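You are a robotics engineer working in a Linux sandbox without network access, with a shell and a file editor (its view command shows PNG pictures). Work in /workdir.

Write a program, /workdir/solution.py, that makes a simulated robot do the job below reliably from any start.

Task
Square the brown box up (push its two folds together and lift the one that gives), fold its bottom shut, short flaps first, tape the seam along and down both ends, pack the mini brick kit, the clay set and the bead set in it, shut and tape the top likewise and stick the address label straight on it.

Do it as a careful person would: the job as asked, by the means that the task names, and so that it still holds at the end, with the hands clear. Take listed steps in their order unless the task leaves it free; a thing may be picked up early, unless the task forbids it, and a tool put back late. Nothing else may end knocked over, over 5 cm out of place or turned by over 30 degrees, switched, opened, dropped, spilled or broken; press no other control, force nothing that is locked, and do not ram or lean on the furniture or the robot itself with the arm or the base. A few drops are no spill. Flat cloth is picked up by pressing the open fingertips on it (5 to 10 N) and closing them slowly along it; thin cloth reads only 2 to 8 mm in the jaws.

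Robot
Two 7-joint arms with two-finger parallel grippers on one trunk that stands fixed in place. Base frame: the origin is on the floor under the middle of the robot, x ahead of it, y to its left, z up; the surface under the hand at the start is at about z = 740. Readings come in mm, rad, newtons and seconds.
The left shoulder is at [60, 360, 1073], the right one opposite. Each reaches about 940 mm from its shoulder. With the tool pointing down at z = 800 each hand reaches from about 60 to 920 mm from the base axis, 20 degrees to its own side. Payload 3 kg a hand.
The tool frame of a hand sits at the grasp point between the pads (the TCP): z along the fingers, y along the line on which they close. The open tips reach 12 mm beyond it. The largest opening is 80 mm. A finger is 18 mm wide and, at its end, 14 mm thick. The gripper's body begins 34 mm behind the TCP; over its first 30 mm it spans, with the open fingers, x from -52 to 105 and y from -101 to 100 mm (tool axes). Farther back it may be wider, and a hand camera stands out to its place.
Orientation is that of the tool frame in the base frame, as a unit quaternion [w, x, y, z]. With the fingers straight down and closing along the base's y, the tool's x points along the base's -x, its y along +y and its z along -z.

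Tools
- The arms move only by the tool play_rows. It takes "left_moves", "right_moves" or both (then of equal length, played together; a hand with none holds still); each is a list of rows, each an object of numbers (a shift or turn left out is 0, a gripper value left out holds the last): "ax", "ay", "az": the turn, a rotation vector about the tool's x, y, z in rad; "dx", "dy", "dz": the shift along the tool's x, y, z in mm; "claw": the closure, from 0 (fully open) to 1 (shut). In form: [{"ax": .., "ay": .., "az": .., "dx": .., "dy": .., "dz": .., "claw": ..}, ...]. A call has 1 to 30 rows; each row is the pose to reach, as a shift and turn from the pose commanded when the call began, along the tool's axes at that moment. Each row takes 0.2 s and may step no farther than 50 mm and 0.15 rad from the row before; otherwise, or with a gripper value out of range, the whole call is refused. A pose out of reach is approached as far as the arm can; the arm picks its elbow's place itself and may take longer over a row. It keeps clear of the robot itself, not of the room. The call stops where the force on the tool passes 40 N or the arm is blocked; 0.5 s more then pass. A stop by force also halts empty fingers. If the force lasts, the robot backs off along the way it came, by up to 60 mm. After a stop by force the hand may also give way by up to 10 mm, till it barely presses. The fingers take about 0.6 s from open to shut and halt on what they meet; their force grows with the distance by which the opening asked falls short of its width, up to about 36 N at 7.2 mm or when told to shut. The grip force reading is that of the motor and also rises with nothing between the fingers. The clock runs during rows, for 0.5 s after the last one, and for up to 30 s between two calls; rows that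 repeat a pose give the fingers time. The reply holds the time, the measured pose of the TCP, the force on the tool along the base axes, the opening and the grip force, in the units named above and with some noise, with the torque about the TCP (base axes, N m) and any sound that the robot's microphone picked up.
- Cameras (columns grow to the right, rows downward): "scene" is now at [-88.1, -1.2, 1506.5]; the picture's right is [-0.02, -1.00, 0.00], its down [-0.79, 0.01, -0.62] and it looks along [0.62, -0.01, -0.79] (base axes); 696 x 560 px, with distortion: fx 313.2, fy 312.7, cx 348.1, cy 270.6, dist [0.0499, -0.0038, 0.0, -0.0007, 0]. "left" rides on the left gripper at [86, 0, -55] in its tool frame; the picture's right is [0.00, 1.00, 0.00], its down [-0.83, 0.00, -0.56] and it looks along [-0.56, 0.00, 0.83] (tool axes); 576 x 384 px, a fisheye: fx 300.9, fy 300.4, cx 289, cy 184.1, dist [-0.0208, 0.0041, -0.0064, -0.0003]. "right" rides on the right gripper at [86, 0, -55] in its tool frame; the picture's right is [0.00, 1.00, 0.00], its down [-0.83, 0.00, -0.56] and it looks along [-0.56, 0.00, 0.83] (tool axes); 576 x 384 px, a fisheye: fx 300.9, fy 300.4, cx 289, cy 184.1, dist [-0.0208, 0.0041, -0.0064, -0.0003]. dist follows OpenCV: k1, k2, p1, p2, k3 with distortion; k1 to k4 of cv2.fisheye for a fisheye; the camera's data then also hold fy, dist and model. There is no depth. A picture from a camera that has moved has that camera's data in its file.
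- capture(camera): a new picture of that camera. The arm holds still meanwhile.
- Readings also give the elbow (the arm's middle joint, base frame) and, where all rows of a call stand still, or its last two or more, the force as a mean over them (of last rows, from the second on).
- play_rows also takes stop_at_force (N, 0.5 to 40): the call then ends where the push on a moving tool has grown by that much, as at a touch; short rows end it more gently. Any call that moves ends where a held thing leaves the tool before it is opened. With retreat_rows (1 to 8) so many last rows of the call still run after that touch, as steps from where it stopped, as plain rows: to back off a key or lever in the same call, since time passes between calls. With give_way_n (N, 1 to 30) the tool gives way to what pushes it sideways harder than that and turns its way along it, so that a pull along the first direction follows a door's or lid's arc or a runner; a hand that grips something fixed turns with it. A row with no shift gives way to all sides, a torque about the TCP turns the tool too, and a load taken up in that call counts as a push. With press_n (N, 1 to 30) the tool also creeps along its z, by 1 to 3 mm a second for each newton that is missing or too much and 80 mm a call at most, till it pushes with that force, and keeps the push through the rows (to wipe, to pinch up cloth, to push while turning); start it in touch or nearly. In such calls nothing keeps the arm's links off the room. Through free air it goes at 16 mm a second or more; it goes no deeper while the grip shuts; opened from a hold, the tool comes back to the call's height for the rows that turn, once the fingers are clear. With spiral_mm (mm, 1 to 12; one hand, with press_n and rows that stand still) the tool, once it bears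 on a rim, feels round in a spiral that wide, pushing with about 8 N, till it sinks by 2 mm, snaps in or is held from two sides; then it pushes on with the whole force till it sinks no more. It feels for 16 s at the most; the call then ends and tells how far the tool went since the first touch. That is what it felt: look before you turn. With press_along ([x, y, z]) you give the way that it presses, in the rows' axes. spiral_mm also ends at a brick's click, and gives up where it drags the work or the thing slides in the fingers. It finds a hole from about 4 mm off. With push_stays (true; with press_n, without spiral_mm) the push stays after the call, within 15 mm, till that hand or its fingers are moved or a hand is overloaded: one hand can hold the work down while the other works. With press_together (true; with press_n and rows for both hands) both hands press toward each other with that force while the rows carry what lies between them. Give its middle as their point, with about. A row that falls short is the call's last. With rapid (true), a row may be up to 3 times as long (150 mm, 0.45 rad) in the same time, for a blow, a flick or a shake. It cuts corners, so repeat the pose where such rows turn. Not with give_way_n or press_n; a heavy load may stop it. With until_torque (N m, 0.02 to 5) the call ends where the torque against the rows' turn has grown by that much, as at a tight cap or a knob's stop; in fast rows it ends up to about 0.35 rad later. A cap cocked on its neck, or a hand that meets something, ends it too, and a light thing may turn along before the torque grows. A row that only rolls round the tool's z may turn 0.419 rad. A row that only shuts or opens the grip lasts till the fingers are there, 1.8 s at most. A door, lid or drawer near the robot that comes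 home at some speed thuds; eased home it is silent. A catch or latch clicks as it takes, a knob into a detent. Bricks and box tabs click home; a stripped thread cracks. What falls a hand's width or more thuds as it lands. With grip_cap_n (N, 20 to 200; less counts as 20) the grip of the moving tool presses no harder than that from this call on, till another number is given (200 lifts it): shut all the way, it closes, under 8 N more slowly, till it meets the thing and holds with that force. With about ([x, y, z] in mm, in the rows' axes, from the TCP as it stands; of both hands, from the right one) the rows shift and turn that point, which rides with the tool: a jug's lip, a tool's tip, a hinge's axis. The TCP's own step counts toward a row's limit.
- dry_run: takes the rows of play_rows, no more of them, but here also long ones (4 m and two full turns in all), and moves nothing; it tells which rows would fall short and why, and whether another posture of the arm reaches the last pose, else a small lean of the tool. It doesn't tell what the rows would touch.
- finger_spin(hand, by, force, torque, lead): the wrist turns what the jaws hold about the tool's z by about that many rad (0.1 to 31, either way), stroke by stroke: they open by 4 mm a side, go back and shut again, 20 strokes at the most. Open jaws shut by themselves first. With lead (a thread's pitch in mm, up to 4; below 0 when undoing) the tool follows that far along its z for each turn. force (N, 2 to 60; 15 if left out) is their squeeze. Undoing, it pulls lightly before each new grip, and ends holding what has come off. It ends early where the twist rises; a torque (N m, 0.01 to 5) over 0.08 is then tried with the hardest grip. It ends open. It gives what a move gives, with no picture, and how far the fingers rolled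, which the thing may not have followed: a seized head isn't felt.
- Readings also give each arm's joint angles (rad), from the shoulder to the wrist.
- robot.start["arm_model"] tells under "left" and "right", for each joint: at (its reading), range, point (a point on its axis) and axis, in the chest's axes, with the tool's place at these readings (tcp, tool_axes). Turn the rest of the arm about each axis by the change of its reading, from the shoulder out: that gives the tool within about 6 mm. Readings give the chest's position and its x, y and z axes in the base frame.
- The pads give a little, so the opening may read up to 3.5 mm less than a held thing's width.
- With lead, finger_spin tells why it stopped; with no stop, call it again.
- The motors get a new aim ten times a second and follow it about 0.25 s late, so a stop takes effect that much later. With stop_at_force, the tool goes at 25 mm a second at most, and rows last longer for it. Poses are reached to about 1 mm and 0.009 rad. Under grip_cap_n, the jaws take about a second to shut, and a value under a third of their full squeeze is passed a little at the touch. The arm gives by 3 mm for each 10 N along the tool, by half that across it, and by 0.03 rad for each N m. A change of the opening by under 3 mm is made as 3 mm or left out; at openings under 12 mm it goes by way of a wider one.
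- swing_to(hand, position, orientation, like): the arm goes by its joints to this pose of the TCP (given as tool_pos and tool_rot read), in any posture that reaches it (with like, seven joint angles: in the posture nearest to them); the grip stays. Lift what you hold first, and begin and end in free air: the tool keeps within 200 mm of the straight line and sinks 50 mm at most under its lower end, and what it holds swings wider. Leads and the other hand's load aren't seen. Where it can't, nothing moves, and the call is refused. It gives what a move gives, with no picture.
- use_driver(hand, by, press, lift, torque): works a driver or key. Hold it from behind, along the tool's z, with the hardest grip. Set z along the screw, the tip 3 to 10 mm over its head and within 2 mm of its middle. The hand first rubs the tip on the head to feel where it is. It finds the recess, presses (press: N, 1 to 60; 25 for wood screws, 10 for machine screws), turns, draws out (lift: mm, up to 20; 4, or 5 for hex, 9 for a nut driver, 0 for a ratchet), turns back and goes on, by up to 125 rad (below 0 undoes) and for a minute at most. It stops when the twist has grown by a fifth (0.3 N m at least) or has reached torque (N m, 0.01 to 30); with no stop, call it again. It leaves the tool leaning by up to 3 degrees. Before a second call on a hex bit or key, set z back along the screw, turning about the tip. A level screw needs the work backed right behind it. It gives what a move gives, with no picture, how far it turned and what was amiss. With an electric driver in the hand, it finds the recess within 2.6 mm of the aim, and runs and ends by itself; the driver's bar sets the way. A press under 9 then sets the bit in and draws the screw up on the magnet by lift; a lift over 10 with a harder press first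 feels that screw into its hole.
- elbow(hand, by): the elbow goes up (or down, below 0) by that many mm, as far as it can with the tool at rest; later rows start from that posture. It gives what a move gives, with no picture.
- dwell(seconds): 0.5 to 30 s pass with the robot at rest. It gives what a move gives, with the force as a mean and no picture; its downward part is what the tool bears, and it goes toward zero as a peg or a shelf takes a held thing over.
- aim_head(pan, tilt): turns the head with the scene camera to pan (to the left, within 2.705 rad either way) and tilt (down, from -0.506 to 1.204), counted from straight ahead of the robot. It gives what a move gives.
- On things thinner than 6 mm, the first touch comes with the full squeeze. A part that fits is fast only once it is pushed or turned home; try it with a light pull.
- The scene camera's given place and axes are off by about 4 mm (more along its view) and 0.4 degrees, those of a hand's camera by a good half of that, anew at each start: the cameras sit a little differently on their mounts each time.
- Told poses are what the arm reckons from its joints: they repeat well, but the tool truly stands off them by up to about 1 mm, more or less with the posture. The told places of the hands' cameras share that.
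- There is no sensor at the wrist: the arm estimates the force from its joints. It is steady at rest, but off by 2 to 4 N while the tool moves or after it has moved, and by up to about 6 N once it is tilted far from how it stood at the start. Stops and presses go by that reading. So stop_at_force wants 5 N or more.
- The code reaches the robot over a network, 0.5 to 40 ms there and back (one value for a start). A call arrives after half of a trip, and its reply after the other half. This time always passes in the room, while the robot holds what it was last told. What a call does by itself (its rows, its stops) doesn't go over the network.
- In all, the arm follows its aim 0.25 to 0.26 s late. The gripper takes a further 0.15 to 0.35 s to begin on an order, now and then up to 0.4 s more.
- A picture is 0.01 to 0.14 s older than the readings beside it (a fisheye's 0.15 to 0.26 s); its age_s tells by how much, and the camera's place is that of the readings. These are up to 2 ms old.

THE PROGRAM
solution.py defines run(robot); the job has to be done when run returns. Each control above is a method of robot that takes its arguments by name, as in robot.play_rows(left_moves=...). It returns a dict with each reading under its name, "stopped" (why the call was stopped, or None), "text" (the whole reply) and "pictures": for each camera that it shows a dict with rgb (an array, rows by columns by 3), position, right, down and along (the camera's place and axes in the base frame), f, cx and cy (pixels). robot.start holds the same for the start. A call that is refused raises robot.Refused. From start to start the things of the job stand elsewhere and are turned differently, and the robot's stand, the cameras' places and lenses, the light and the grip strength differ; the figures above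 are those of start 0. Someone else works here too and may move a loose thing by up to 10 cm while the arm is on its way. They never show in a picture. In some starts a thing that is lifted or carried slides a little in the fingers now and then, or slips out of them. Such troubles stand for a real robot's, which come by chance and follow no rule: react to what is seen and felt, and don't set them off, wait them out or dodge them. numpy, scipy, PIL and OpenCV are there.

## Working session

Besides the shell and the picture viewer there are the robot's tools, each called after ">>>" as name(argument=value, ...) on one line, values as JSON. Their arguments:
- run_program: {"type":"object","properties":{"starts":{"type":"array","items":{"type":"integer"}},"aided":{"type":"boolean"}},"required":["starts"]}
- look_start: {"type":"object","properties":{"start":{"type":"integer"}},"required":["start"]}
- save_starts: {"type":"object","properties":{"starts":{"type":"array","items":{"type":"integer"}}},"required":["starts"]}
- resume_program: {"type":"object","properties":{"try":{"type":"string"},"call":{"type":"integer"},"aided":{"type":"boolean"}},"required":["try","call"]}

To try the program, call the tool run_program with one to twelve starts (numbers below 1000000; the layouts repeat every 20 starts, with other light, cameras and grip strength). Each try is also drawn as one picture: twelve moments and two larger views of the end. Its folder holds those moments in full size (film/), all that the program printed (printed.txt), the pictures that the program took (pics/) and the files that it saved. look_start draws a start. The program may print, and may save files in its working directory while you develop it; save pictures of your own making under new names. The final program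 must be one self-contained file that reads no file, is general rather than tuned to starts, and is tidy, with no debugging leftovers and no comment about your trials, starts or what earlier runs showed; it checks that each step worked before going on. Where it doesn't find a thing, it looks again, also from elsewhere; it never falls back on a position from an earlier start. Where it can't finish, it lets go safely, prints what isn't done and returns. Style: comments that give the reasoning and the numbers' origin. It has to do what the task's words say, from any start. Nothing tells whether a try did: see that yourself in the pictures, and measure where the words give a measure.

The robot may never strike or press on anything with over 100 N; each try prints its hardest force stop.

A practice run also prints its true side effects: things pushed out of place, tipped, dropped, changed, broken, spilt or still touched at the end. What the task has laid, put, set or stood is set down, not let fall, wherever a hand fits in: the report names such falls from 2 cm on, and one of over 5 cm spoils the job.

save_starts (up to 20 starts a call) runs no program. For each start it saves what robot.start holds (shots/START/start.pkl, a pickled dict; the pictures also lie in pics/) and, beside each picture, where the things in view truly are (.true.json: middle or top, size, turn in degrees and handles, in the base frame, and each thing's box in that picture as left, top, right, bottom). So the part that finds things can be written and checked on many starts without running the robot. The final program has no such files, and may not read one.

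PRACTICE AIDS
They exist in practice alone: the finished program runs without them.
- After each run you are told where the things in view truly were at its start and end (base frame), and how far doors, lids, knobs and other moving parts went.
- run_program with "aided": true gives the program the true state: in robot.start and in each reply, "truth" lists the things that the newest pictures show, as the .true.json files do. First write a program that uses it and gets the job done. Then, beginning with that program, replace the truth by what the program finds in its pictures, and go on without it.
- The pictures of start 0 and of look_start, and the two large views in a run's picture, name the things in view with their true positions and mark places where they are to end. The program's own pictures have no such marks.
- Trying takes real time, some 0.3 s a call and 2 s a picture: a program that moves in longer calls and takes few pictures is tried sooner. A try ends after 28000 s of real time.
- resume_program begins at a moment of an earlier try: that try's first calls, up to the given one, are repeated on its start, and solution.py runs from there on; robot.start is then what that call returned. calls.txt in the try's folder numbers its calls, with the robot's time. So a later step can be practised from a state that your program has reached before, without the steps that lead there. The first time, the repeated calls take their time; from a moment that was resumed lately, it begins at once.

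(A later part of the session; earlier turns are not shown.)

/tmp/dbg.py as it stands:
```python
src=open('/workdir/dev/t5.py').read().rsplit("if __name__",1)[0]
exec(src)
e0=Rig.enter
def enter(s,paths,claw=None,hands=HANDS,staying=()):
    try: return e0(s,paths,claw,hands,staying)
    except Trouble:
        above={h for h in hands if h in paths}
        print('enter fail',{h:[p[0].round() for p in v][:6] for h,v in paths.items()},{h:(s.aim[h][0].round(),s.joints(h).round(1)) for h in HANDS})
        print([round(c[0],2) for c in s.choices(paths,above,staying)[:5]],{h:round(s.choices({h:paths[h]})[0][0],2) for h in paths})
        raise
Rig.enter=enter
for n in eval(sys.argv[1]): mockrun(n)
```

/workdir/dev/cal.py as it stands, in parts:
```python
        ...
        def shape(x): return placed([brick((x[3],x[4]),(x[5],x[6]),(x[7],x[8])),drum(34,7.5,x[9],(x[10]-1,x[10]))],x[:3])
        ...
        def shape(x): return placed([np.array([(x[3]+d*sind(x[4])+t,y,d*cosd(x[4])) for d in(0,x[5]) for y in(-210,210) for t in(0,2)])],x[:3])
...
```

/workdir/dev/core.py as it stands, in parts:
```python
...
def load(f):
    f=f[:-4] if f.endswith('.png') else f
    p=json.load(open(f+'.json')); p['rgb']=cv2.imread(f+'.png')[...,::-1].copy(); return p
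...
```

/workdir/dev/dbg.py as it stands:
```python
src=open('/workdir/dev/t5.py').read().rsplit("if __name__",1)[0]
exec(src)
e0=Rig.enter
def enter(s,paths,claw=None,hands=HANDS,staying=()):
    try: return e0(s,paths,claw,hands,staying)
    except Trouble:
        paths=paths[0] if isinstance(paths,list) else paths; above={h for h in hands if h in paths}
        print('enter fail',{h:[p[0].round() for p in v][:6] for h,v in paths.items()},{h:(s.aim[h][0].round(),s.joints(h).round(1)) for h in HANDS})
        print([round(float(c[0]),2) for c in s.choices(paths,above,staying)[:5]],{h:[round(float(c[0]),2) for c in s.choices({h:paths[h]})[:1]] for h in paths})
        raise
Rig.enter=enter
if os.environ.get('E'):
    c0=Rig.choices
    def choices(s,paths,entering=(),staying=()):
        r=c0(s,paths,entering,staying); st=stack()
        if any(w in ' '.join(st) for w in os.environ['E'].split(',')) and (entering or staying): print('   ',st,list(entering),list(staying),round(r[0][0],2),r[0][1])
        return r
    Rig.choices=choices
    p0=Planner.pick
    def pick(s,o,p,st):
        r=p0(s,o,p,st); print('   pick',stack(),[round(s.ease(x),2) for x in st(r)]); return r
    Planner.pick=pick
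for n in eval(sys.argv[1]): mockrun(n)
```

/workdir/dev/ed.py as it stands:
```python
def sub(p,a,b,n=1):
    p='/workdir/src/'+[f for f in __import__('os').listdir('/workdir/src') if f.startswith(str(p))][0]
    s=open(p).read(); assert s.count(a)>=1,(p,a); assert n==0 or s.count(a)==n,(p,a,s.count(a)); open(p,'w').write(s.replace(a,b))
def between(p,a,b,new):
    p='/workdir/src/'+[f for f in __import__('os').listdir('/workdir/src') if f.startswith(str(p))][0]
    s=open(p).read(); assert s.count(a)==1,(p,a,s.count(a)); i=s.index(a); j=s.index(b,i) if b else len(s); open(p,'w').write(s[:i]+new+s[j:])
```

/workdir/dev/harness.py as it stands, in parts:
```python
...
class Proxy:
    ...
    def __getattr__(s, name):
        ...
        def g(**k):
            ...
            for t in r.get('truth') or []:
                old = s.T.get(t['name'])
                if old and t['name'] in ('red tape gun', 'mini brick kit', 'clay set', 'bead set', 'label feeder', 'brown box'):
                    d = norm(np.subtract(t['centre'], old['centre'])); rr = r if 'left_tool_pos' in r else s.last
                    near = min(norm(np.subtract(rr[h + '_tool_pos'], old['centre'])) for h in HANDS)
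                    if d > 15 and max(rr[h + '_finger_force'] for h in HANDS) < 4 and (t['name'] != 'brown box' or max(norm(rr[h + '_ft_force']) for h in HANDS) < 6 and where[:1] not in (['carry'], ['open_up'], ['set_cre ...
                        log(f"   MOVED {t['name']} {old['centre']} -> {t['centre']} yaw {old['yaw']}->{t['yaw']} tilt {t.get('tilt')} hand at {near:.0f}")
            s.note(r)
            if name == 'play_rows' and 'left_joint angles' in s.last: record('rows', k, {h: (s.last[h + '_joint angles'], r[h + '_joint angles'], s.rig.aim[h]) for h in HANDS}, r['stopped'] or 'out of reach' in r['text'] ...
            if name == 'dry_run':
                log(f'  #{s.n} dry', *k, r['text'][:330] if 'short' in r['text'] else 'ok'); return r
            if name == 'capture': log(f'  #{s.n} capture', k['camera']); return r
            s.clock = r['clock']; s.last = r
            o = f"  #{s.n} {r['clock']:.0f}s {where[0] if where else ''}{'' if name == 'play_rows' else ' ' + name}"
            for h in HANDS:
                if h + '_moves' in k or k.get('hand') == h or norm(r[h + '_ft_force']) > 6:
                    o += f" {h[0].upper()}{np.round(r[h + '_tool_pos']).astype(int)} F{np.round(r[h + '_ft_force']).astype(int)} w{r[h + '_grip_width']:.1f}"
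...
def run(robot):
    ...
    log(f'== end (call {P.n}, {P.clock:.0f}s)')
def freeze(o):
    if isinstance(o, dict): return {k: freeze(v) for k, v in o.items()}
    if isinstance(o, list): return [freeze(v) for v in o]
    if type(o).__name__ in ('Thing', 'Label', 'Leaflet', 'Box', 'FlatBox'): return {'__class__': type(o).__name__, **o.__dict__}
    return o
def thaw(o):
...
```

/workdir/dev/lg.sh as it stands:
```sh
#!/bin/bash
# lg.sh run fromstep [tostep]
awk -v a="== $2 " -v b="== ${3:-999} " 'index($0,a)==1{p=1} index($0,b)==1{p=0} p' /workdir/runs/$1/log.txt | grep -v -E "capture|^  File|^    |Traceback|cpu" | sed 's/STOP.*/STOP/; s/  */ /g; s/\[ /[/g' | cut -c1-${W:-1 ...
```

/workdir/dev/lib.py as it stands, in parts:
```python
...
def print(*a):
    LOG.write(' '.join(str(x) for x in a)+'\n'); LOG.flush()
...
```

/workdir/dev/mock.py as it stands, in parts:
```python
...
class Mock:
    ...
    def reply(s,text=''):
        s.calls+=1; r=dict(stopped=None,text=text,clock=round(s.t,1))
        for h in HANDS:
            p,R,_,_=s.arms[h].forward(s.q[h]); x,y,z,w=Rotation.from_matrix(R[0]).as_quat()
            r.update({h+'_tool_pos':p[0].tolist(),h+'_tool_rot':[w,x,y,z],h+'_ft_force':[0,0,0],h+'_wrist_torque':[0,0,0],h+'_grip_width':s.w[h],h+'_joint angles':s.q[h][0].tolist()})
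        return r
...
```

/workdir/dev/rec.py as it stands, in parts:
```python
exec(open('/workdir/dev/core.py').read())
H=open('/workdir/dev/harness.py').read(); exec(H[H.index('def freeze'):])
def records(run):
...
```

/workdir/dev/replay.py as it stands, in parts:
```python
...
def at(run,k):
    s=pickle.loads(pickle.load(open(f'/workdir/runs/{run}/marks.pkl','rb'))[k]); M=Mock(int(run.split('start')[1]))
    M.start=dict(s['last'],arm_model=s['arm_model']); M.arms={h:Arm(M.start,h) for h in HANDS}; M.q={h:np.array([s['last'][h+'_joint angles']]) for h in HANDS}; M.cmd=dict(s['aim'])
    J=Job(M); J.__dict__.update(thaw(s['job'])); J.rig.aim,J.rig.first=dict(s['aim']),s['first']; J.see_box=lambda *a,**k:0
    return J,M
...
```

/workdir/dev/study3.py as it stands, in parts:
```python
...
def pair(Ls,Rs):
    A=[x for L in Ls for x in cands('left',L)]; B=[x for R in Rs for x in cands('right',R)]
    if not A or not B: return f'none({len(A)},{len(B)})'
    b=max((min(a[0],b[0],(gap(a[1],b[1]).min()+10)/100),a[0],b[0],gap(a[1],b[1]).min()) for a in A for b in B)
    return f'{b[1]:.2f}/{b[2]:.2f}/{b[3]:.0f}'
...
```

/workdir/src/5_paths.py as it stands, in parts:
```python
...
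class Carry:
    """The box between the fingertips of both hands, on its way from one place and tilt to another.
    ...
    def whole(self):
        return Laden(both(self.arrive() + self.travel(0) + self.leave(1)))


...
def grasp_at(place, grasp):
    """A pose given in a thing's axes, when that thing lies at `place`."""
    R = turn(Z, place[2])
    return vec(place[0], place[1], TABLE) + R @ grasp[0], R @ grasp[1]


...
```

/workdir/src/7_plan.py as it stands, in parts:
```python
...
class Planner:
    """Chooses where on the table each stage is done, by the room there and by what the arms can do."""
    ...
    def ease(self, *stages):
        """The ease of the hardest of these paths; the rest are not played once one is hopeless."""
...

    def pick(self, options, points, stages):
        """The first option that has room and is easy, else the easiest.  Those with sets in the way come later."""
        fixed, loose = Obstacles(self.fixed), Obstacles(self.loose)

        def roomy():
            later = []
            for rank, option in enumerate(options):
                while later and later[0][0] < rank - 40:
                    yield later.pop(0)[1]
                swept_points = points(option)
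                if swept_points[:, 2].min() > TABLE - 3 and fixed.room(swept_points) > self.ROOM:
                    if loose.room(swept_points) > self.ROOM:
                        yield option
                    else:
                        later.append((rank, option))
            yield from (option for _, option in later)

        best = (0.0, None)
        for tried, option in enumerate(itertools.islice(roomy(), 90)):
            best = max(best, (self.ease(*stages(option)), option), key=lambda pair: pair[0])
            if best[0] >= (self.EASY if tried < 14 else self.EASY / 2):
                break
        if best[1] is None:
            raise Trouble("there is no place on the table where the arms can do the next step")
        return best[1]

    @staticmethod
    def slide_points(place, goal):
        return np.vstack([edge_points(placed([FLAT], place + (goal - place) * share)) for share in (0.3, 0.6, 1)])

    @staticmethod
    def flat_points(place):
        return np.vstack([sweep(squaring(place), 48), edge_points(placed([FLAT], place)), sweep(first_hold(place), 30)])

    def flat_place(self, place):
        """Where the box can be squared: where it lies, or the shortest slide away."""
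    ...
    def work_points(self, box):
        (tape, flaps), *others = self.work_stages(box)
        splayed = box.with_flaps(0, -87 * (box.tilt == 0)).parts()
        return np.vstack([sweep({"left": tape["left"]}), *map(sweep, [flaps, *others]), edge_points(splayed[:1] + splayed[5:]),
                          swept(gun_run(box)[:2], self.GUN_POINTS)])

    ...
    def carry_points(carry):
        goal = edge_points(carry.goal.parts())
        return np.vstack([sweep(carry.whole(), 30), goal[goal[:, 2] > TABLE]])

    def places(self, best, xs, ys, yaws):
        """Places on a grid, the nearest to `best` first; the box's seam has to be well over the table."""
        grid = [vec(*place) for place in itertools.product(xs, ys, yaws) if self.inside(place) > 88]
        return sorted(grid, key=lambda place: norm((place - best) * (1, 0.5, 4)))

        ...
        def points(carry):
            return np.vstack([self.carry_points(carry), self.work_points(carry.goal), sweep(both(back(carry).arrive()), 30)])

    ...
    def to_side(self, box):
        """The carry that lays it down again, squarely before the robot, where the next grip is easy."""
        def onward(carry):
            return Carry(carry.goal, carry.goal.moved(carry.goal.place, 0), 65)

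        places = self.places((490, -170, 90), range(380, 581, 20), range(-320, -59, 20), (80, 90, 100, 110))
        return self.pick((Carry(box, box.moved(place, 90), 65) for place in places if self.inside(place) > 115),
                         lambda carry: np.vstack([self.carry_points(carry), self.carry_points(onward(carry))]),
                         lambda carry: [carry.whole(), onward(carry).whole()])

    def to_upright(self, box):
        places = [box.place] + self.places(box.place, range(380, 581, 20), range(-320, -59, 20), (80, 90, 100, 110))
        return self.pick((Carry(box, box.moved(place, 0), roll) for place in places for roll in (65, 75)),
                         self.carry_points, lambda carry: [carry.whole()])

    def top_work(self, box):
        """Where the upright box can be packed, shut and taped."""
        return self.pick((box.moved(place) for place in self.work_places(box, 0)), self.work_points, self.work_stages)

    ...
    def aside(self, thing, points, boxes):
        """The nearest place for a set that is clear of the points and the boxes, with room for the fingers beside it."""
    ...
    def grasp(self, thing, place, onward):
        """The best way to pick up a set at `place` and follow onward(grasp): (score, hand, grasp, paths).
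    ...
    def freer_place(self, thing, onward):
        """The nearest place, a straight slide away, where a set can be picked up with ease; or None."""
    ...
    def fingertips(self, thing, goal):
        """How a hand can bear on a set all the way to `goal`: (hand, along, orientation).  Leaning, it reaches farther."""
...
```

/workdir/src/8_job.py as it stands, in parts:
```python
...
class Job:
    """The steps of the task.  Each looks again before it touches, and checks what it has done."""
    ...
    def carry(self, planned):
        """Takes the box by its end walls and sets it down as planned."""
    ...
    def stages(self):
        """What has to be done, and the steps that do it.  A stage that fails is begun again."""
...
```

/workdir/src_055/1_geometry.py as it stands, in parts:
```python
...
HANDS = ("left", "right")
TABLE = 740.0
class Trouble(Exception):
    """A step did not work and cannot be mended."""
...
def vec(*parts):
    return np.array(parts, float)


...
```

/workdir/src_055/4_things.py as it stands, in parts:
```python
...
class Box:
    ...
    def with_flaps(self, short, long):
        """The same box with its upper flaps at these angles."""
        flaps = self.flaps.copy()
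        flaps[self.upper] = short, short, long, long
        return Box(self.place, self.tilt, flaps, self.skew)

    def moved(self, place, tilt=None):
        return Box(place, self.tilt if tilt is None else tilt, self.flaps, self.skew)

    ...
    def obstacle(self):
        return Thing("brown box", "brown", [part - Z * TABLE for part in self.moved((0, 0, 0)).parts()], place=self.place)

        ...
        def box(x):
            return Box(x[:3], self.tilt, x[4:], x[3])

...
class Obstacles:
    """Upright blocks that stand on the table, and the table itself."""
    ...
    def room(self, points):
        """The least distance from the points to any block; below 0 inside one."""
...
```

```bash
cd /workdir; cat > dev/st.py <<'E'
# load a saved job state: J=state('056_start54',14)
import sys,os,pickle
_a=sys.argv; sys.argv=['x','[]']
exec(open('/workdir/dev/dbg.py').read()); sys.argv=_a
_h=open('/workdir/dev/harness.py').read(); exec(_h[_h.index('def freeze'):])
def state(run,k):
    m=pickle.loads(pickle.load(open(f'/workdir/runs/{run}/marks.pkl','rb'))[k])
    n=int(run.split('start')[1]); M=Mock(n%20); J=Job(M); J.__dict__.update(thaw(m['job'])); J.m=m
    for h in HANDS: M.q[h]=np.array(m['last'][h+'_joint angles']).reshape(np.shape(M.q[h]))
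    J.rig.reply=M.reply(); J.rig.aim=m['aim']
    return J
E
cat > /tmp/a.py <<'E'
exec(open('/workdir/dev/st.py').read())
J=state('056_start54',14); p=J.plan; box=J.box
print(box.place,J.edge,[(t.name,t.place) for t in J.fixed+J.sets])
for place in [box.place]+p.places(box.place, range(380, 581, 20), range(-320, -59, 20), (80, 90, 100, 110))[:5]:
  for roll in (65,75):
    c=Carry(box,box.moved(place,0),roll); pts=p.carry_points(c)
    print(place,roll,pts[:,2].min()-TABLE,[round(Obstacles([t]).room(pts),1) for t in J.fixed],p.ease(c.whole()))
E
OMP_NUM_THREADS=1 python /tmp/a.py; sed -n 1,80p dev/t3.py
```

```text
[ 483.9 -162.7   91.1] (array([ 314., -150.,  740.]), array([1., 0., 0.])) [('tape gun', array([ 593.8, -438.6,   20.1])), ('address label', array([692.7, 250.1, 183. ])), ('brick kit', array([416.3, 355.5,  18.8])), ('clay set', array([454.4, 193.6,  22.3])), ('bead set', array([730.3, 136.6, 174.9]))]
[ 483.9 -162.7   91.1] 65 2.3861982072048704e-05 [2.4, 79.2] 0.2262081612408577
[ 483.9 -162.7   91.1] 75 2.3861982072048704e-05 [-5.9, 53.0] 0.2899584136067107
[ 480. -160.   90.] 65 2.3861982072048704e-05 [2.4, 79.2] 0.19805249232074204
[ 480. -160.   90.] 75 2.3861982072048704e-05 [-5.9, 53.0] 0.25927383242681423
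[ 480. -180.   90.] 65 2.3861982072048704e-05 [2.4, 79.2] 0.2092118792902911
[ 480. -180.   90.] 75 2.3861982072048704e-05 [-5.9, 53.0] 0.2737656434430496
[ 480. -140.   90.] 65 2.3861982072048704e-05 [2.4, 79.2] 0.19087203812317938
[ 480. -140.   90.] 75 2.3861982072048704e-05 [-5.9, 53.0] 0.25786709528825724
[ 500. -160.   90.] 65 2.3861982072048704e-05 [2.4, 79.2] 0.25803372997561025
[ 500. -160.   90.] 75 2.3861982072048704e-05 [-5.9, 53.0] 0.31996519134740764
[ 500. -180.   90.] 65 2.3861982072048704e-05 [2.4, 79.2] 0.2679496791824599
[ 500. -180.   90.] 75 2.3861982072048704e-05 [-5.9, 53.0] 0.33053803116702013
exec(open('/workdir/dev/mock.py').read())
LL=pickle.load(open('/workdir/dev/layouts.pkl','rb'))
def world(n):
    L=layout(n); th={'mini brick kit':set_of('brick kit'),'clay set':set_of('clay set'),'bead set':set_of('bead set'),'address label':Label(),'red tape gun':Thing('gun','red',GUN_RED,GUN_BODY),'box leaflet':Leaflet()}
    for k,t in th.items(): t.place=L[k]
    if th['red tape gun'].place is None: th['red tape gun'].place=LL[n][0]['gun']
    if th['box leaflet'].place is None: th['box leaflet'].place=vec(L['edge'][0]+510,L['brown box'][1],0)
    return L,th
if __name__=='__main__':
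  for n in eval(sys.argv[1]):
    L,th=world(n); rig=Rig(Mock(n)); T=list(th.values()); P=Planner(rig,(vec(L['edge'][0],0,TABLE),X),T[4],T[3:],T[:3]); t0=time.time()
    def tag(pts): return ''.join(t.name[1] for t in T[:3] if Obstacles([t]).room(pts)<5)
    pl=P.flat_place(L['brown box']); o=f"{n:2d} e{L['edge'][0]:.0f} slide {pl-L['brown box']} {tag(P.flat_points(pl))} {time.time()-t0:.0f}s"
    c=P.to_bottom_work(opened(pl))
    if c is None: print(o,'no W'); continue
    o+=f" W{c.goal.place} {[round(P.ease(s),2) for s in [c.whole()]+P.work_stages(c.goal)]} {tag(np.vstack([P.carry_points(c),P.work_points(c.goal)]))} {time.time()-t0:.0f}s"
    c=P.to_side(c.goal)
    if c is None: print(o,'no M'); continue
    o+=f" M{c.goal.place} {P.ease(c.whole()):.2f} {tag(P.carry_points(c))} {time.time()-t0:.0f}s"
    w=P.top_work_place(c.goal)
    if w is None: print(o,'no W2'); continue
    b=c.goal.moved(w,0); o+=f" W2{w} {[round(P.ease(s),2) for s in P.work_stages(b)]} {tag(P.work_points(b))} direct {P.ease(Carry(c.goal,b,65).whole()):.2f} {time.time()-t0:.0f}s"
    print(o.replace('np.float64',''),flush=True)
```

```bash
cd /workdir; W=200 dev/lg.sh 056_start51 15 16 | sed 's/box\[.*//' | grep -v dry | head -60; grep -n -A14 Traceback runs/056_start51/log.txt | grep -E "in [a-z_]+$" | awk '{print $NF}' | tr '\n' ' '
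```

```text
== 15 bring_near (call 295, 352s)
 #296 358s enter L[490 119 1131] F[0 0 -1] w53.6 R[673 -274 1130] F[0 -1 -1] w52.9 
 #298 360s close_in R[670 -299 860] F[1 0 -1] w52.9 T[0.1 0.5 0. ] 
 find bead set: [676.3 -274.6 83.3] (0.0s) err [1.3 -0.6 0.3]
 MOVED bead set [675.0, -274.0, 757.0] -> [613.0, -201.0, 757.0] yaw -97.0->-96.0 tilt 0 hand at 52
 #301 363s close_in R[673 -300 802] F[1 0 0] w52.9 T[0. 0.5 0. ] 
 find bead set: NO (0.1s)
 #303 366s rise L[490 120 1131] F[3 -1 -2] w53.6 R[673 -299 1130] F[2 0 0] w52.9 
 #304 368s enter L[490 120 1132] F[2 -2 0] w79.8 R[500 -440 1130] F[2 -1 0] w80.0 
 find bead set: NO (0.0s)
 #309 370s enter L[400 189 1161] F[3 -3 0] w79.8 R[410 -371 1160] F[2 0 -3] w80.0 T[0.1 0.6 0. ] 
 find bead set: NO (0.1s)
 #314 373s enter L[548 66 1161] F[0 -1 -1] w79.8 R[591 -509 1160] F[1 0 -1] w80.0 
 find bead set: [609.2 -199.5 84.5] (0.1s) err [-3.8 1.5 0.5]
<run_path>.Trouble: there is no place on the table where the arms can do the next step

 #319 376s clear_hands L[548 66 1192] F[2 -2 1] w79.8 
 #320 377s grip L[548 66 1191] F[2 -2 1] w79.8 
 #321 379s clear_hands R[590 -508 1190] F[2 0 -2] w80.0 T[0.3 0.4 0. ] 
 #322 380s grip R[591 -510 1190] F[1 -1 -2] w80.0 
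 #323 382s enter L[490 120 1131] F[2 -2 -2] w79.8 R[500 -441 1130] F[2 -1 0] w80.0 T[0.2 0.5 0.1] 
 find tape gun: [586.6 -578.3 2.6] (0.0s) err [0.6 0.7 1.6]
 #328 383s enter L[532 61 1131] F[1 -2 -1] w79.8 R[531 -418 1131] F[1 1 0] w80.0 
 refit [476.3 -178.4 89.3] -> [476.6 -178.7 89.2] skew 1.3 flaps [83. 79. 82. 83. -1. -0. 2. 2.] match 0.94 true [479.5 -178.5 792. -91. 90. ]
 #333 384s enter L[490 119 1131] F[1 -2 -2] w79.8 R[501 -440 1130] F[1 -1 0] w80.0 
 find brick kit: [445.4 207.8 21.8] (0.1s) err [-4.6 4.8 -0.2]
 find clay set: [680.9 -29.2 89.9] (0.1s) err [-4.1 3.8 0.9]
 find bead set: NO (0.1s)
 #338 386s enter L[402 190 1160] F[2 -2 0] w79.8 R[411 -371 1160] F[1 1 0] w80.0 
 find bead set: NO (0.0s)
 #343 389s enter L[549 67 1161] F[0 -1 0] w79.8 R[591 -512 1160] F[1 0 -1] w80.0 
 find bead set: [609.5 -200.9 84.5] (0.1s) err [-3.5 0.1 0.5]
== 15 bring_near (call 347, 389s)
<run_path>.Trouble: there is no place on the table where the arms can do the next step

 #348 396s clear_hands L[550 67 1192] F[2 -2 -1] w79.8 
 #349 397s grip L[550 67 1192] F[1 -2 -1] w79.8 
 #350 399s clear_hands R[592 -511 1189] F[0 -1 -1] w80.0 
 #351 400s grip R[592 -511 1189] F[0 -1 -1] w80.0 
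 #352 402s enter L[491 120 1131] F[1 -2 -1] w79.8 R[501 -441 1130] F[2 1 -1] w80.0 T[-0.1 0.5 0. ] 
 find tape gun: [586.6 -578.5 2.6] (0.0s) err [0.6 0.5 1.6]
 #357 403s enter L[532 61 1131] F[0 -1 0] w79.8 R[533 -419 1130] F[1 0 1] w80.0 
 refit [476.6 -178.7 89.2] -> [476.8 -179. 89.1] skew 1.1 flaps [79. 78. 83. 83. -1. -1. 2. 2.] match 0.95 true [479.5 -178.5 792. -91. 90. ]
 #362 404s enter L[491 119 1132] F[1 -1 -2] w79.8 R[501 -440 1131] F[1 -2 -2] w80.0 T[0.1 0.6 -0.1] 
 find brick kit: [445.8 207. 22.1] (0.1s) err [-4.2 4. 0.1]
 find clay set: [680.6 -29.5 90. ] (0.1s) err [-4.4 3.5 1. ]
 find bead set: NO (0.1s)
 #367 407s enter L[402 189 1161] F[1 -2 -1] w79.8 R[411 -370 1160] F[1 -1 -2] w80.0 
 find bead set: NO (0.0s)
 #372 410s enter L[548 68 1161] F[2 -3 0] w79.8 T[0.4 0.1 -0.2] R[590 -509 1160] F[2 0 -2] w80.0 
 find bead set: [609.1 -199.6 84.5] (0.1s) err [-3.9 1.4 0.5]
== 15 bring_near (call 376, 410s)
<run_path>.Trouble: there is no place on the table where the arms can do the next step

 #377 416s clear_hands L[548 68 1193] F[3 -2 -1] w79.8 
 #378 417s grip L[548 68 1193] F[4 -2 -1] w79.8 
 #379 419s clear_hands R[591 -509 1191] F[2 -2 -2] w80.0 T[0.2 0.6 0.1] 
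 #380 420s grip R[590 -509 1191] F[2 -1 -2] w80.0 T[0.3 0.6 0.1] 
== end (call 380, 420s)
f bring_near make_room take fingertips f bring_near make_room take fingertips f bring_near make_room take fingertips 
```

```bash
cd /workdir; ls runs/056_start51 runs/056_start51/film; for r in 52 56; do grep -n -B32 "is not seen in the box" runs/056_start$r/log.txt | grep -v -E "capture|^[0-9]*-  File|^[0-9]*-    |Traceback|dry" | sed 's/box\[.*//; s/  */ /g' | cut -c1-200 | tail -22; done
```

```text
runs/056_start51:
calls.txt
film
film.png
log.txt
marks.pkl
pics
printed.txt
record.pkl
solution.py

runs/056_start51/film:
00_0s.png
01_27s.png
02_81s.png
03_111s.png
04_141s.png
05_189s.png
06_285s.png
07_360s.png
08_382s.png
09_387s.png
10_404s.png
11_420s.png
457- cpu 1.1
458-== 18 pack_set (call 385, 471s)
459- #386 473s rise L[ 400 -136 1130] F[0 0 0] w63.6 R[ 500 -440 1130] F[0 2 0] w70.2 
460- #387 476s enter L[ 480 93 1129] F[0 0 0] w79.8 R[ 481 -387 1130] F[ 0 1 -1] w80.1 
465- refit [ 425.8 -147.1 67.8] -> [ 426.6 -146.7 68. ] skew 1.8 flaps [ 89. 89. 88. 85. 1. 0. -83. -82.] match 0.85 true [ 428.5 -145. 792. -112. 90. ]
466- #392 480s enter L[ 457 156 1129] F[0 0 0] w67.8 R[ 501 -458 1130] F[ 0 1 -1] w65.1 
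468- #394 482s close_in L[454 131 859] F[1 0 0] w67.8 
471- find clay set: [457.7 154.6 81.5] (0.0s) err [-0.3 -2.4 -0.5]
472- #397 485s close_in L[454 130 802] F[-1 0 1] w67.8 
474- find clay set: [458.2 154.9 81.6] (0.0s) err [ 0.2 -2.1 -0.4]
475- #399 488s take L[458 155 781] F[0 1 2] w67.8 
476- #400 489s grip L[458 155 781] F[0 1 2] w51.0 set@[-2 0 21] y82 t0 g21 
477- #401 490s take L[458 155 811] F[0 2 0] w45.9 
478- #402 491s pack_set L[458 155 815] F[1 1 0] w39.3 gap247(11, 10) ql[-1.2 -1.1 1.8 2.4 1.4 1.1 1. ] qr[-2.2 0.2 2.1 2. -0.2 1.6 -0. ] STOP stopped in row 1 (left hand): the held thing left the tool
479- #403 492s pack_set dwell set@[-2 0 55] y81 t0 g28 
480- #404 495s pack_set L[ 453 -158 1010] F[0 1 1] w0.0 
481- #405 497s pack_set L[ 454 -158 913] F[0 1 1] w0.0 
488: raise Trouble(f"the {thing.name} is not seen in the box")
489:<run_path>.Trouble: the clay set is not seen in the box
517- #437 530s rise L[ 450 -156 1130] F[ 0 -1 0] w60.8 R[ 500 -456 1130] F[ 0 -1 1] w66.1 
518- #438 533s enter L[ 479 95 1130] F[ 0 -2 0] w79.8 R[ 479 -386 1130] F[ 0 -2 1] w80.2 
523- refit [ 424.5 -145.3 68. ] -> [ 425.2 -145.6 68.3] skew 1.8 flaps [ 89. 89. 83. 82. -2. 3. -84. -80.] match 0.85 true [ 428.5 -145.5 792. -111. 90. ]
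524- #443 535s enter L[ 490 154 1130] F[0 0 0] w55.9 
525- #444 538s swing swing_to R[ 692 -272 1129] F[ 0 -1 1] w80.2 qr[-0.9 0.7 1.4 1.6 -0.7 1.5 -1.1] 
526- #445 539s enter L[ 490 154 1130] F[0 0 0] w52.8 R[ 692 -271 1130] F[ 0 -1 1] w54.0 
528- #447 541s close_in R[ 694 -296 859] F[-1 0 1] w54.0 
531- find bead set: [ 692.8 -271.9 95.4] (0.1s) err [ 0.8 -3.9 -0.6]
532- #450 544s close_in R[ 695 -297 802] F[-2 -1 1] w54.0 
534- find bead set: [ 693.1 -270.8 95.6] (0.0s) err [ 1.1 -2.8 -0.4]
535- #452 547s take R[ 693 -271 766] F[-1 0 1] w54.0 
536- #453 549s grip R[ 693 -271 766] F[0 0 1] w39.1 set@[-3 1 9] y95 t0 g23 
537- #454 550s take R[ 693 -271 795] F[-2 -1 -1] w39.1 set@[-3 -1 8] y95 t0 g22 
538- MOVED bead set [693.0, -268.0, 787.0] -> [682.0, -273.0, 757.0] yaw 95.0->91.0 tilt 0 hand at 134
539- #455 551s pack_set R[ 694 -272 921] F[-2 -1 0] w23.2 gap299(15, 8) ql[-1.2 -0.6 1.4 1.9 0.5 1.7 -0. ] qr[-0.8 0.9 1.2 1.8 -0.9 1.1 -1. ] STOP stopped in row 5 (right hand): the held thing left th
540- #456 553s pack_set dwell 
541- #457 555s pack_set R[ 426 -146 1010] F[ 2 -2 1] w0.0 
542- #458 557s pack_set R[ 425 -145 923] F[0 0 0] w0.0 
549: raise Trouble(f"the {thing.name} is not seen in the box")
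550:<run_path>.Trouble: the bead set is not seen in the box
```

View /workdir/runs/056_start51/film/11_420s.png

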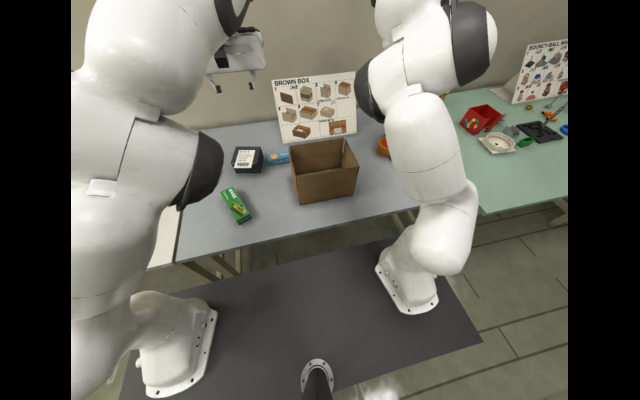

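```bash
cd /workdir; cp -r src src_056; PYTHONPATH=dev python - <<'E'
from ed import *
between(7,'    def pick(self, options, points, stages):','    @staticmethod\n    def slide_points','''    def pick(self, options, points, stages, room=ROOM):
        """The first option that has room and is easy, else the easiest.

        Those with sets in the way come later.  Where none has room, the roomiest that at worst brushes a thing will do.
        """
        fixed, loose, tight = Obstacles(self.fixed), Obstacles(self.loose), []

        def roomy():
            later = []
            for rank, option in enumerate(options):
                while later and later[0][0] < rank - 40:
                    yield later.pop(0)[1]
                swept_points = points(option)
                if swept_points[:, 2].min() < TABLE - 3:
                    continue
                spare = fixed.room(swept_points)
                if spare <= room:
                    tight.append((-round(spare / 2), option))
                elif loose.room(swept_points) > self.ROOM:
                    yield option
                else:
                    later.append((rank, option))
            yield from (option for _, option in later)

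        def easiest(candidates):
            best = (0.0, None)
            for tried, option in enumerate(itertools.islice(candidates, 90)):
                best = max(best, (self.ease(*stages(option)), option), key=lambda pair: pair[0])
                if best[0] >= (self.EASY if tried < 14 else self.EASY / 2):
                    break
            return best[1]

        best = easiest(roomy())
        if best is None:
            best = easiest(option for lack, option in sorted(tight, key=lambda pair: pair[0]) if lack < 3)
        if best is None:
            raise Trouble("there is no place on the table where the arms can do the next step")
        return best

''')
sub(7,'''                         lambda carry: [carry.whole(), onward(carry).whole()])''','''                         lambda carry: [carry.whole(), onward(carry).whole()], 12)''')
E
cat dev/ed.py; cat > /tmp/a.py <<'E'
exec(open('/workdir/dev/st.py').read())
J=state('056_start54',14); c=J.plan.to_upright(J.box); print(c.goal.place,c.roll)
J=state('056_start54',13); c=J.plan.to_side(J.box); print(c.goal.place,c.roll)
J=state('056_start51',15); J.sets[2].place=vec(613,-201,84); thing=J.sets[2]
goal=J.plan.top_work(J.box); print(goal.place)
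for box in (J.box,goal):
  J.box=box
  place=J.plan.aside(thing,J.plan.work_points(goal),[goal.with_flaps(0,-87).obstacle(),J.box_thing]); print(place)
  others = [other for other in J.sets + J.fixed + [J.box_thing] if other is not thing]
  plan=Planner(J.rig,J.edge,J.gun,others,[thing]); onward=lambda grasp:[grasp_at(place,grasp)]
  print(plan.grasp(thing,thing.place,onward)[0]); g=plan.freer_place(thing,onward); print(g)
  try: h,a,R=plan.fingertips(thing,g); print(h,a,R[:,2])
  except Trouble as e: print(e)
E
time OMP_NUM_THREADS=1 python /tmp/a.py
```

```text
def sub(p,a,b,n=1):
    p='/workdir/src/'+[f for f in __import__('os').listdir('/workdir/src') if f.startswith(str(p))][0]
    s=open(p).read(); assert s.count(a)>=1,(p,a); assert n==0 or s.count(a)==n,(p,a,s.count(a)); open(p,'w').write(s.replace(a,b))
def between(p,a,b,new):
    p='/workdir/src/'+[f for f in __import__('os').listdir('/workdir/src') if f.startswith(str(p))][0]
    s=open(p).read(); assert s.count(a)==1,(p,a,s.count(a)); i=s.index(a); j=s.index(b,i) if b else len(s); open(p,'w').write(s[:i]+new+s[j:])
[ 483.9 -162.7   91.1] 65
[ 480. -120.   90.] 65
[ 430. -150.   68.]
[ 693. -261.   84.]
-1.253718904880452
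[ 673. -201.   84.]
right 55.0 [-0.6  0.  -0.8]
[ 693. -261.   84.]
0.033048135787531976
[ 633. -221.   84.]
right 0 [ 0.  0. -1.]
real	0m14.215s
user	0m13.600s
sys	0m0.589s
```

```bash
cd /workdir; grep -n "^==" runs/056_start46/log.txt | head -40; W=230 dev/lg.sh 056_start46 7 | grep -v dry | head -70
```

```text
1:== 0 survey (call 0, 0s)
25:== 1 reach_folds (call 12, 5s)
81:== 2 open_up (call 61, 49s)
99:== 3 set_creases (call 77, 69s)
126:== 4 turn_bottom_up (call 101, 102s)
159:== 5 fold_short_flaps (call 130, 141s)
174:== 6 fold_long_flaps (call 142, 159s)
216:== 7 fetch_gun (call 179, 203s)
229:== 8 start_tape (call 189, 220s)
492:== 6 fold_long_flaps (call 284, 332s)
529:== end (call 296, 351s)
== 7 fetch_gun (call 179, 203s)
 #180 206s enter L[418 -226 943] F[-2 2 18] w80.0 R[400 -616 1130] F[-2 3 3] w63.8 
 #182 209s take_gun L[418 -226 943] F[-1 1 18] w80.0 R[399 -617 879] F[0 3 0] w63.8 
 find tape gun: [428.7 -592.7 10.7] (0.0s) err [-0.3 3.3 0.7]
 #184 210s take_gun L[418 -226 943] F[-1 1 19] w80.0 R[386 -619 814] F[0 2 1] w63.8 
 #185 212s take_gun L[418 -226 943] F[-1 1 19] w80.0 R[385 -618 769] F[1 0 0] w63.8 
 #186 214s grip L[418 -226 943] F[-1 0 18] w80.0 R[385 -618 769] F[1 0 1] w31.8 
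 #187 215s take_gun L[418 -226 943] F[-1 0 19] w80.0 R[403 -615 769] F[1 1 1] w31.8 
 #188 217s grip L[418 -226 943] F[-1 0 19] w80.0 R[403 -615 769] F[0 2 4] w21.8 gun@[-28 17 9] y10 t0 g39 
 #189 220s take_gun L[418 -226 943] F[-3 0 20] w80.0 R[380 -560 886] F[2 2 -4] w21.8 T[-0. -0.2 0.7] gun@[-29 17 9] y71 t90 g39 
== 8 start_tape (call 189, 220s)
 #190 227s start_tape L[418 -226 943] F[-2 0 20] w80.0 R[496 -33 1121] F[0 2 -6] w24.4 T[0.4 0.1 0.5] gun@[-26 9 5] y-7 t79 g39 
 #191 228s start_tape L[418 -226 943] F[-2 1 20] w80.0 R[502 5 1115] F[0 2 -5] w24.4 T[0.3 -0.1 0.6] gun@[-25 10 6] y-67 t79 g39 
 #192 229s start_tape L[419 -226 945] F[-3 2 6] w80.0 R[500 6 1084] F[1 4 -1] w24.0 T[0.2 -0.3 0.4] gun@[-24 8 4] y-64 t76 g40 gap44(8, 15) ql[-0.1 1.2 1.4 2. -2. 1. 1.3] qr[0.2 0.6 0.3 1.4 0.7 2. 0.8] STOP
<run_path>.Stopped: stopped in row 4 (right hand): the force on the tool passed its limit at 44 N (the readings are from after the stop); the commanded pose is now the measured one

 #193 230s clear_hands L[420 -226 973] F[0 -1 3] w80.0 gun@[-24 9 4] y-64 t76 g39 box[360 -156 876] y-108 w89 b94,93,70,65 t0,-0,3,-1 
 #194 232s rise L[420 -227 1038] F[0 0 0] w80.0 gun@[-24 9 4] y-65 t76 g39 gap21(20, 7) box[360 -156 876] y-108 w89 b94,93,54,54 t0,-0,2,-0 
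 #195 232s grip L[420 -227 1037] F[0 0 0] w80.0 gun@[-24 9 4] y-65 t76 g39 gap20(20, 7) 
 #196 234s clear_hands R[499 4 1114] F[1 2 -5] w24.0 gun@[-24 8 4] y-65 t76 g39 gap27(20, 7) box[360 -157 876] y-108 w89 b94,93,53,54 t0,-0,2,-0 
 #197 234s rise R[490 0 1114] F[1 2 -6] w24.0 T[0.5 -0.1 0.3] gun@[-24 9 4] y-64 t76 g39 gap36(9, 17) box[357 -161 876] y-108 w89 b94,93,53,54 t0,-0,1,-0 
 #198 235s rise R[487 -1 1130] F[0 1 -3] w24.0 T[0.3 -0.1 0.5] gun@[-24 9 4] y-64 t76 g39 gap37(9, 17) box[357 -162 876] y-108 w89 b94,93,52,53 t0,-0,1,-0 
 #199 240s swing swing_to R[379 -560 1159] F[0 5 -5] w23.8 T[0.1 -0.1 0.7] gun@[-24 9 2] y54 t94 g39 qr[-0.1 0.5 -0.6 1.6 -0. 2.8 -2.1] box[325 -251 876] y-129 w89 b94,93,51,53 t0,-0,1,-1 
 #201 241s set_down R[380 -560 1158] F[1 3 -5] w23.8 T[0.1 -0.1 0.6] gun@[-24 9 2] y54 t94 g39 
 #202 248s set_down R[399 -616 786] F[2 0 3] w24.0 T[-0.2 1. 0.1] gun@[-24 9 4] y-6 t12 g39 
 #203 248s feel R[399 -616 783] F[4 2 4] w24.0 T[-0.4 1.4 0.2] gun@[-24 9 5] y-6 t11 g39 
 #204 249s feel R[398 -616 780] F[3 -1 6] w24.0 T[-0.4 1.3 0.3] gun@[-24 8 5] y-6 t10 g39 
 #205 250s feel R[399 -616 777] F[2 2 5] w24.2 T[-0.6 1.1 0.4] gun@[-24 9 5] y-6 t9 g39 
 #206 250s feel R[399 -616 775] F[3 1 5] w24.4 T[-0.3 1.4 0.3] gun@[-24 9 5] y-6 t8 g39 
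 #207 251s feel R[399 -616 774] F[2 2 9] w24.4 T[-0.3 1.3 0.2] gun@[-24 9 6] y-6 t7 g39 
 #208 253s grip R[399 -616 774] F[0 3 1] w38.2 T[-0.4 -0.3 0.1] 
 #209 254s set_down R[399 -616 868] F[1 2 2] w38.2 
 #210 256s grip R[399 -616 868] F[2 3 1] w80.0 
 #211 258s rise L[420 -228 1127] F[-2 0 -2] w80.0 T[-0.1 -0.6 -0. ] R[401 -615 1130] F[1 2 1] w80.0 
 #212 262s enter L[491 119 1129] F[1 -1 0] w80.0 R[500 -441 1131] F[0 2 0] w80.0 
 find tape gun: [422.9 -597.7 -5.1] (0.0s) err [-0.1 2.3 0.9]
 #217 263s enter L[491 119 1129] F[1 -1 0] w64.0 box[325 -251 876] y-129 w88 b94,93,51,53 t0,-0,1,-1 
 #218 269s swing swing_to R[388 -612 1130] F[1 1 1] w80.0 qr[1.4 0.9 -2.3 2.5 0.9 1.3 -1.3] 
 #219 270s enter L[491 119 1129] F[0 -2 0] w64.0 R[388 -612 1130] F[1 1 2] w64.0 
 #221 272s take_gun R[388 -612 879] F[1 1 1] w64.0 
 find tape gun: [424.3 -596.6 -5.1] (0.0s) err [1.3 3.4 0.9]
 #223 273s take_gun R[376 -610 814] F[0 2 0] w64.0 
 #224 276s take_gun R[376 -609 769] F[1 0 2] w64.0 
 #225 277s grip R[376 -609 769] F[1 0 2] w32.0 
 #226 278s take_gun R[394 -611 769] F[-2 2 1] w32.2 
 #227 280s grip R[394 -611 769] F[-1 2 0] w22.0 T[-0.5 -0.1 0. ] gun@[-29 17 9] y-6 t0 g39 
 #228 284s take_gun R[380 -560 885] F[2 2 -6] w21.8 T[0.2 -0.2 0.7] gun@[-29 17 9] y71 t90 g39 box[311 -234 876] y-134 w88 b94,93,51,53 t0,-0,1,-1 
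 #229 285s set_down R[380 -560 884] F[2 2 -4] w21.8 T[0.2 -0.3 0.8] gun@[-29 17 9] y71 t90 g39 box[311 -233 876] y-134 w88 b94,93,51,53 t0,-0,1,-0 
 #230 289s set_down R[399 -616 784] F[-1 1 -3] w21.8 gun@[-28 18 9] y11 t0 g39 
 #231 290s feel R[399 -616 782] F[1 3 -2] w21.8 T[-0.5 0.2 0.2] gun@[-28 18 9] y11 t0 g39 
 #232 290s feel R[399 -616 779] F[0 3 -3] w21.8 T[-0.5 0.2 -0. ] gun@[-28 17 9] y11 t0 g39 
 #233 291s feel R[399 -616 776] F[0 1 -4] w21.8 gun@[-28 18 9] y11 t0 g39 
 #234 292s feel R[399 -616 773] F[2 2 -1] w21.8 gun@[-29 17 10] y11 t0 g39 
 #235 292s feel R[400 -616 771] F[2 2 -3] w21.8 T[-0.3 0.5 0.2] gun@[-29 17 9] y11 t0 g39 
 #236 293s feel R[400 -616 769] F[2 2 -1] w21.8 T[-0.4 0.3 0.1] gun@[-29 18 9] y11 t0 g39 
 #237 294s feel R[399 -616 769] F[1 1 5] w21.8 T[-0. 0.5 0.1] gun@[-29 17 9] y11 t0 g39 
 #238 296s grip R[400 -616 769] F[0 3 3] w63.6 T[-0.5 0.1 0.1] 
 #239 297s set_down R[400 -616 869] F[2 0 0] w63.6 
 #240 299s rise L[491 119 1129] F[1 -2 1] w64.0 T[0.5 -0. -0.1] R[399 -616 1130] F[0 1 1] w63.6 
 #241 301s enter L[494 59 1128] F[0 -1 2] w80.0 R[492 -419 1130] F[0 2 0] w79.6 
 refit [437.8 -179.9 70.8] -> [438.6 -178.7 68.2] skew 0.8 flaps [90. 90. 90. 89. 2. 0. 6. 17.] match 0.00 true [371. -296. 876. -134. 90.]
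 refit [387.8 -179.9 70.8] -> [404.5 -190. 82.7] skew 0.9 flaps [90. 90. 90. 90. 2. 6. 13. -8.] match 0.00 true [371. -296. 876. -134. 90.]
 refit [437.8 -229.9 70.8] -> [395.6 -290.7 59. ] skew 0.3 flaps [90. 90. 63. 82. 8. 2. 2. 6.] match 0.00 true [371. -296. 876. -134. 90.]
 refit [437.8 -129.9 70.8] -> [444.5 -141. 78.3] skew 1.4 flaps [90. 90. 89. 90. 2. -9. 6. 1.] match 0.00 true [371. -296. 876. -134. 90.]
 refit [487.8 -179.9 70.8] -> [485.4 -183.7 73.7] skew 1.0 flaps [90. 90. 90. 89. 2. 5. -17. 6.] match 0.00 true [371. -296. 876. -134. 90.]
 refit [387.8 -229.9 70.8] -> [379.2 -269.4 74.7] skew 0.3 flaps [90. 90. 84. 77. 10. 2. 16. 6.] match 0.00 true [371. -296. 876. -134. 90.]
 refit [387.8 -129.9 70.8] -> [393.6 -168.1 87.1] skew 1.1 flaps [90. 90. 90. 86. 2. 2. 14. -16.] match 0.00 true [371. -296. 876. -134. 90.]
 refit [487.8 -229.9 70.8] -> [458.3 -281.2 69.6] skew 0.6 flaps [90. 90. 86. 90. 24. -1. -20. 6.] match 0.00 true [371. -296. 876. -134. 90.]
 refit [487.8 -129.9 70.8] -> [490.7 -131.9 59.4] skew 1.4 flaps [90. 90. 90. 87. 2. 2. -1. 2.] match 0.00 true [371. -296. 876. -134. 90.]
 refit [337.8 -179.9 70.8] -> [337.5 -257.3 82.8] skew 1.1 flaps [90. 90. 90. 84. 10. -1. 4. 12.] match 0.00 true [371. -296. 876. -134. 90.]
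```

```bash
cd /workdir; ls runs/056_start46/film; grep -h -E "start_tape" runs/05[456]_start*/log.txt | grep -E "gun@" | awk '{for(i=1;i<=NF;i++) if($i ~ /gun@/) print}' | sed 's/.*\(w[0-9.]* \(T\[[^]]*\] \)\?gun@[^]]*\]\) \(y[-0-9]* t[0-9]* g[0-9]*\).*/\1 \3/; s/T\[[^]]*\]//; s/  */ /g' | awk '{print $1,$2,$3,$4,$(NF-1)}' | sort | uniq -c | sort -k2 | awk '$1>0' | head -80; sed -n '188,194p' runs/056_start46/calls.txt
```

```text
00_0s.png
01_26s.png
02_46s.png
03_81s.png
04_109s.png
05_141s.png
06_163s.png
07_215s.png
08_262s.png
09_318s.png
10_328s.png
11_351s.png
      1 w21.8 gun@[-27 17 10] t90
      2 w21.8 gun@[-27 17 10] t91
      2 w21.8 gun@[-27 17 8] t90
      1 w21.8 gun@[-27 18 9] t90
      1 w21.8 gun@[-27 18 9] t91
      1 w21.8 gun@[-27 19 9] t90
      1 w21.8 gun@[-28 17 10] t91
      3 w21.8 gun@[-28 17 8] t90
      2 w21.8 gun@[-28 17 8] t91
      8 w21.8 gun@[-28 17 9] t90
      4 w21.8 gun@[-28 17 9] t91
      4 w21.8 gun@[-28 18 10] t90
      3 w21.8 gun@[-28 18 10] t91
      1 w21.8 gun@[-28 18 8] t90
      1 w21.8 gun@[-28 18 9] t90
      3 w21.8 gun@[-29 17 8] t90
      7 w21.8 gun@[-29 17 9] t90
      1 w21.8 gun@[-29 17 9] t91
      1 w21.8 gun@[-29 18 8] t90
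      1 w21.8 gun@[-29 18 9] t90
      1 w21.9 gun@[-27 17 10] t90
      2 w21.9 gun@[-27 17 9] t90
      2 w21.9 gun@[-27 18 9] t90
      8 w21.9 gun@[-28 17 10] t90
      1 w21.9 gun@[-28 17 10] t91
      4 w21.9 gun@[-28 17 8] t90
     10 w21.9 gun@[-28 17 9] t90
      1 w21.9 gun@[-28 17 9] t91
      3 w21.9 gun@[-28 18 10] t90
      1 w21.9 gun@[-28 18 10] t91
      8 w21.9 gun@[-28 18 9] t90
      1 w21.9 gun@[-29 16 8] t90
      1 w21.9 gun@[-29 17 10] t89
      1 w21.9 gun@[-29 17 10] t90
      1 w21.9 gun@[-29 17 11] t90
      2 w21.9 gun@[-29 17 8] t90
      7 w21.9 gun@[-29 17 9] t90
      2 w21.9 gun@[-29 18 10] t90
      1 w21.9 gun@[-29 18 8] t90
      2 w21.9 gun@[-29 18 9] t90
      3 w21.9 gun@[-30 17 10] t90
      1 w21.9 gun@[-30 17 9] t90
      1 w21.9 gun@[-31 18 10] t90
      2 w22.0 gun@[-28 17 10] t90
      4 w22.0 gun@[-28 17 9] t90
      1 w22.0 gun@[-28 18 9] t90
      1 w22.0 gun@[-29 17 10] t90
      1 w22.0 gun@[-29 17 9] t90
      1 w22.0 gun@[-29 18 10] t90
      1 w22.0 gun@[-29 18 9] t90
      1 w22.1 gun@[-27 17 9] t91
      3 w22.1 gun@[-28 17 10] t91
      4 w22.1 gun@[-28 17 9] t90
      2 w22.1 gun@[-28 17 9] t91
      1 w22.1 gun@[-29 17 10] t89
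      1 w22.1 gun@[-29 17 11] t91
      1 w22.1 gun@[-29 17 9] t89
      2 w22.1 gun@[-29 17 9] t90
      1 w22.1 gun@[-29 18 10] t91
      4 w22.1 gun@[-30 17 10] t90
      2 w22.1 gun@[-30 17 10] t91
      1 w22.1 gun@[-30 17 11] t91
      2 w22.1 gun@[-30 17 9] t89
      1 w22.1 gun@[-30 18 9] t89
      1 w22.1 gun@[-31 17 10] t89
      1 w22.1 gun@[-31 17 10] t91
      1 w22.1 gun@[-32 17 10] t90
      1 w22.1 gun@[-32 17 11] t90
      1 w24.0 gun@[-24 8 4] t76
      1 w24.4 gun@[-25 10 6] t79
      1 w24.4 gun@[-26 9 5] t79
188 216.7 s play_rows
189 220.4 s play_rows
190 226.9 s play_rows
191 228.0 s play_rows
192 229.3 s play_rows
193 230.4 s play_rows
194 231.5 s play_rows
```

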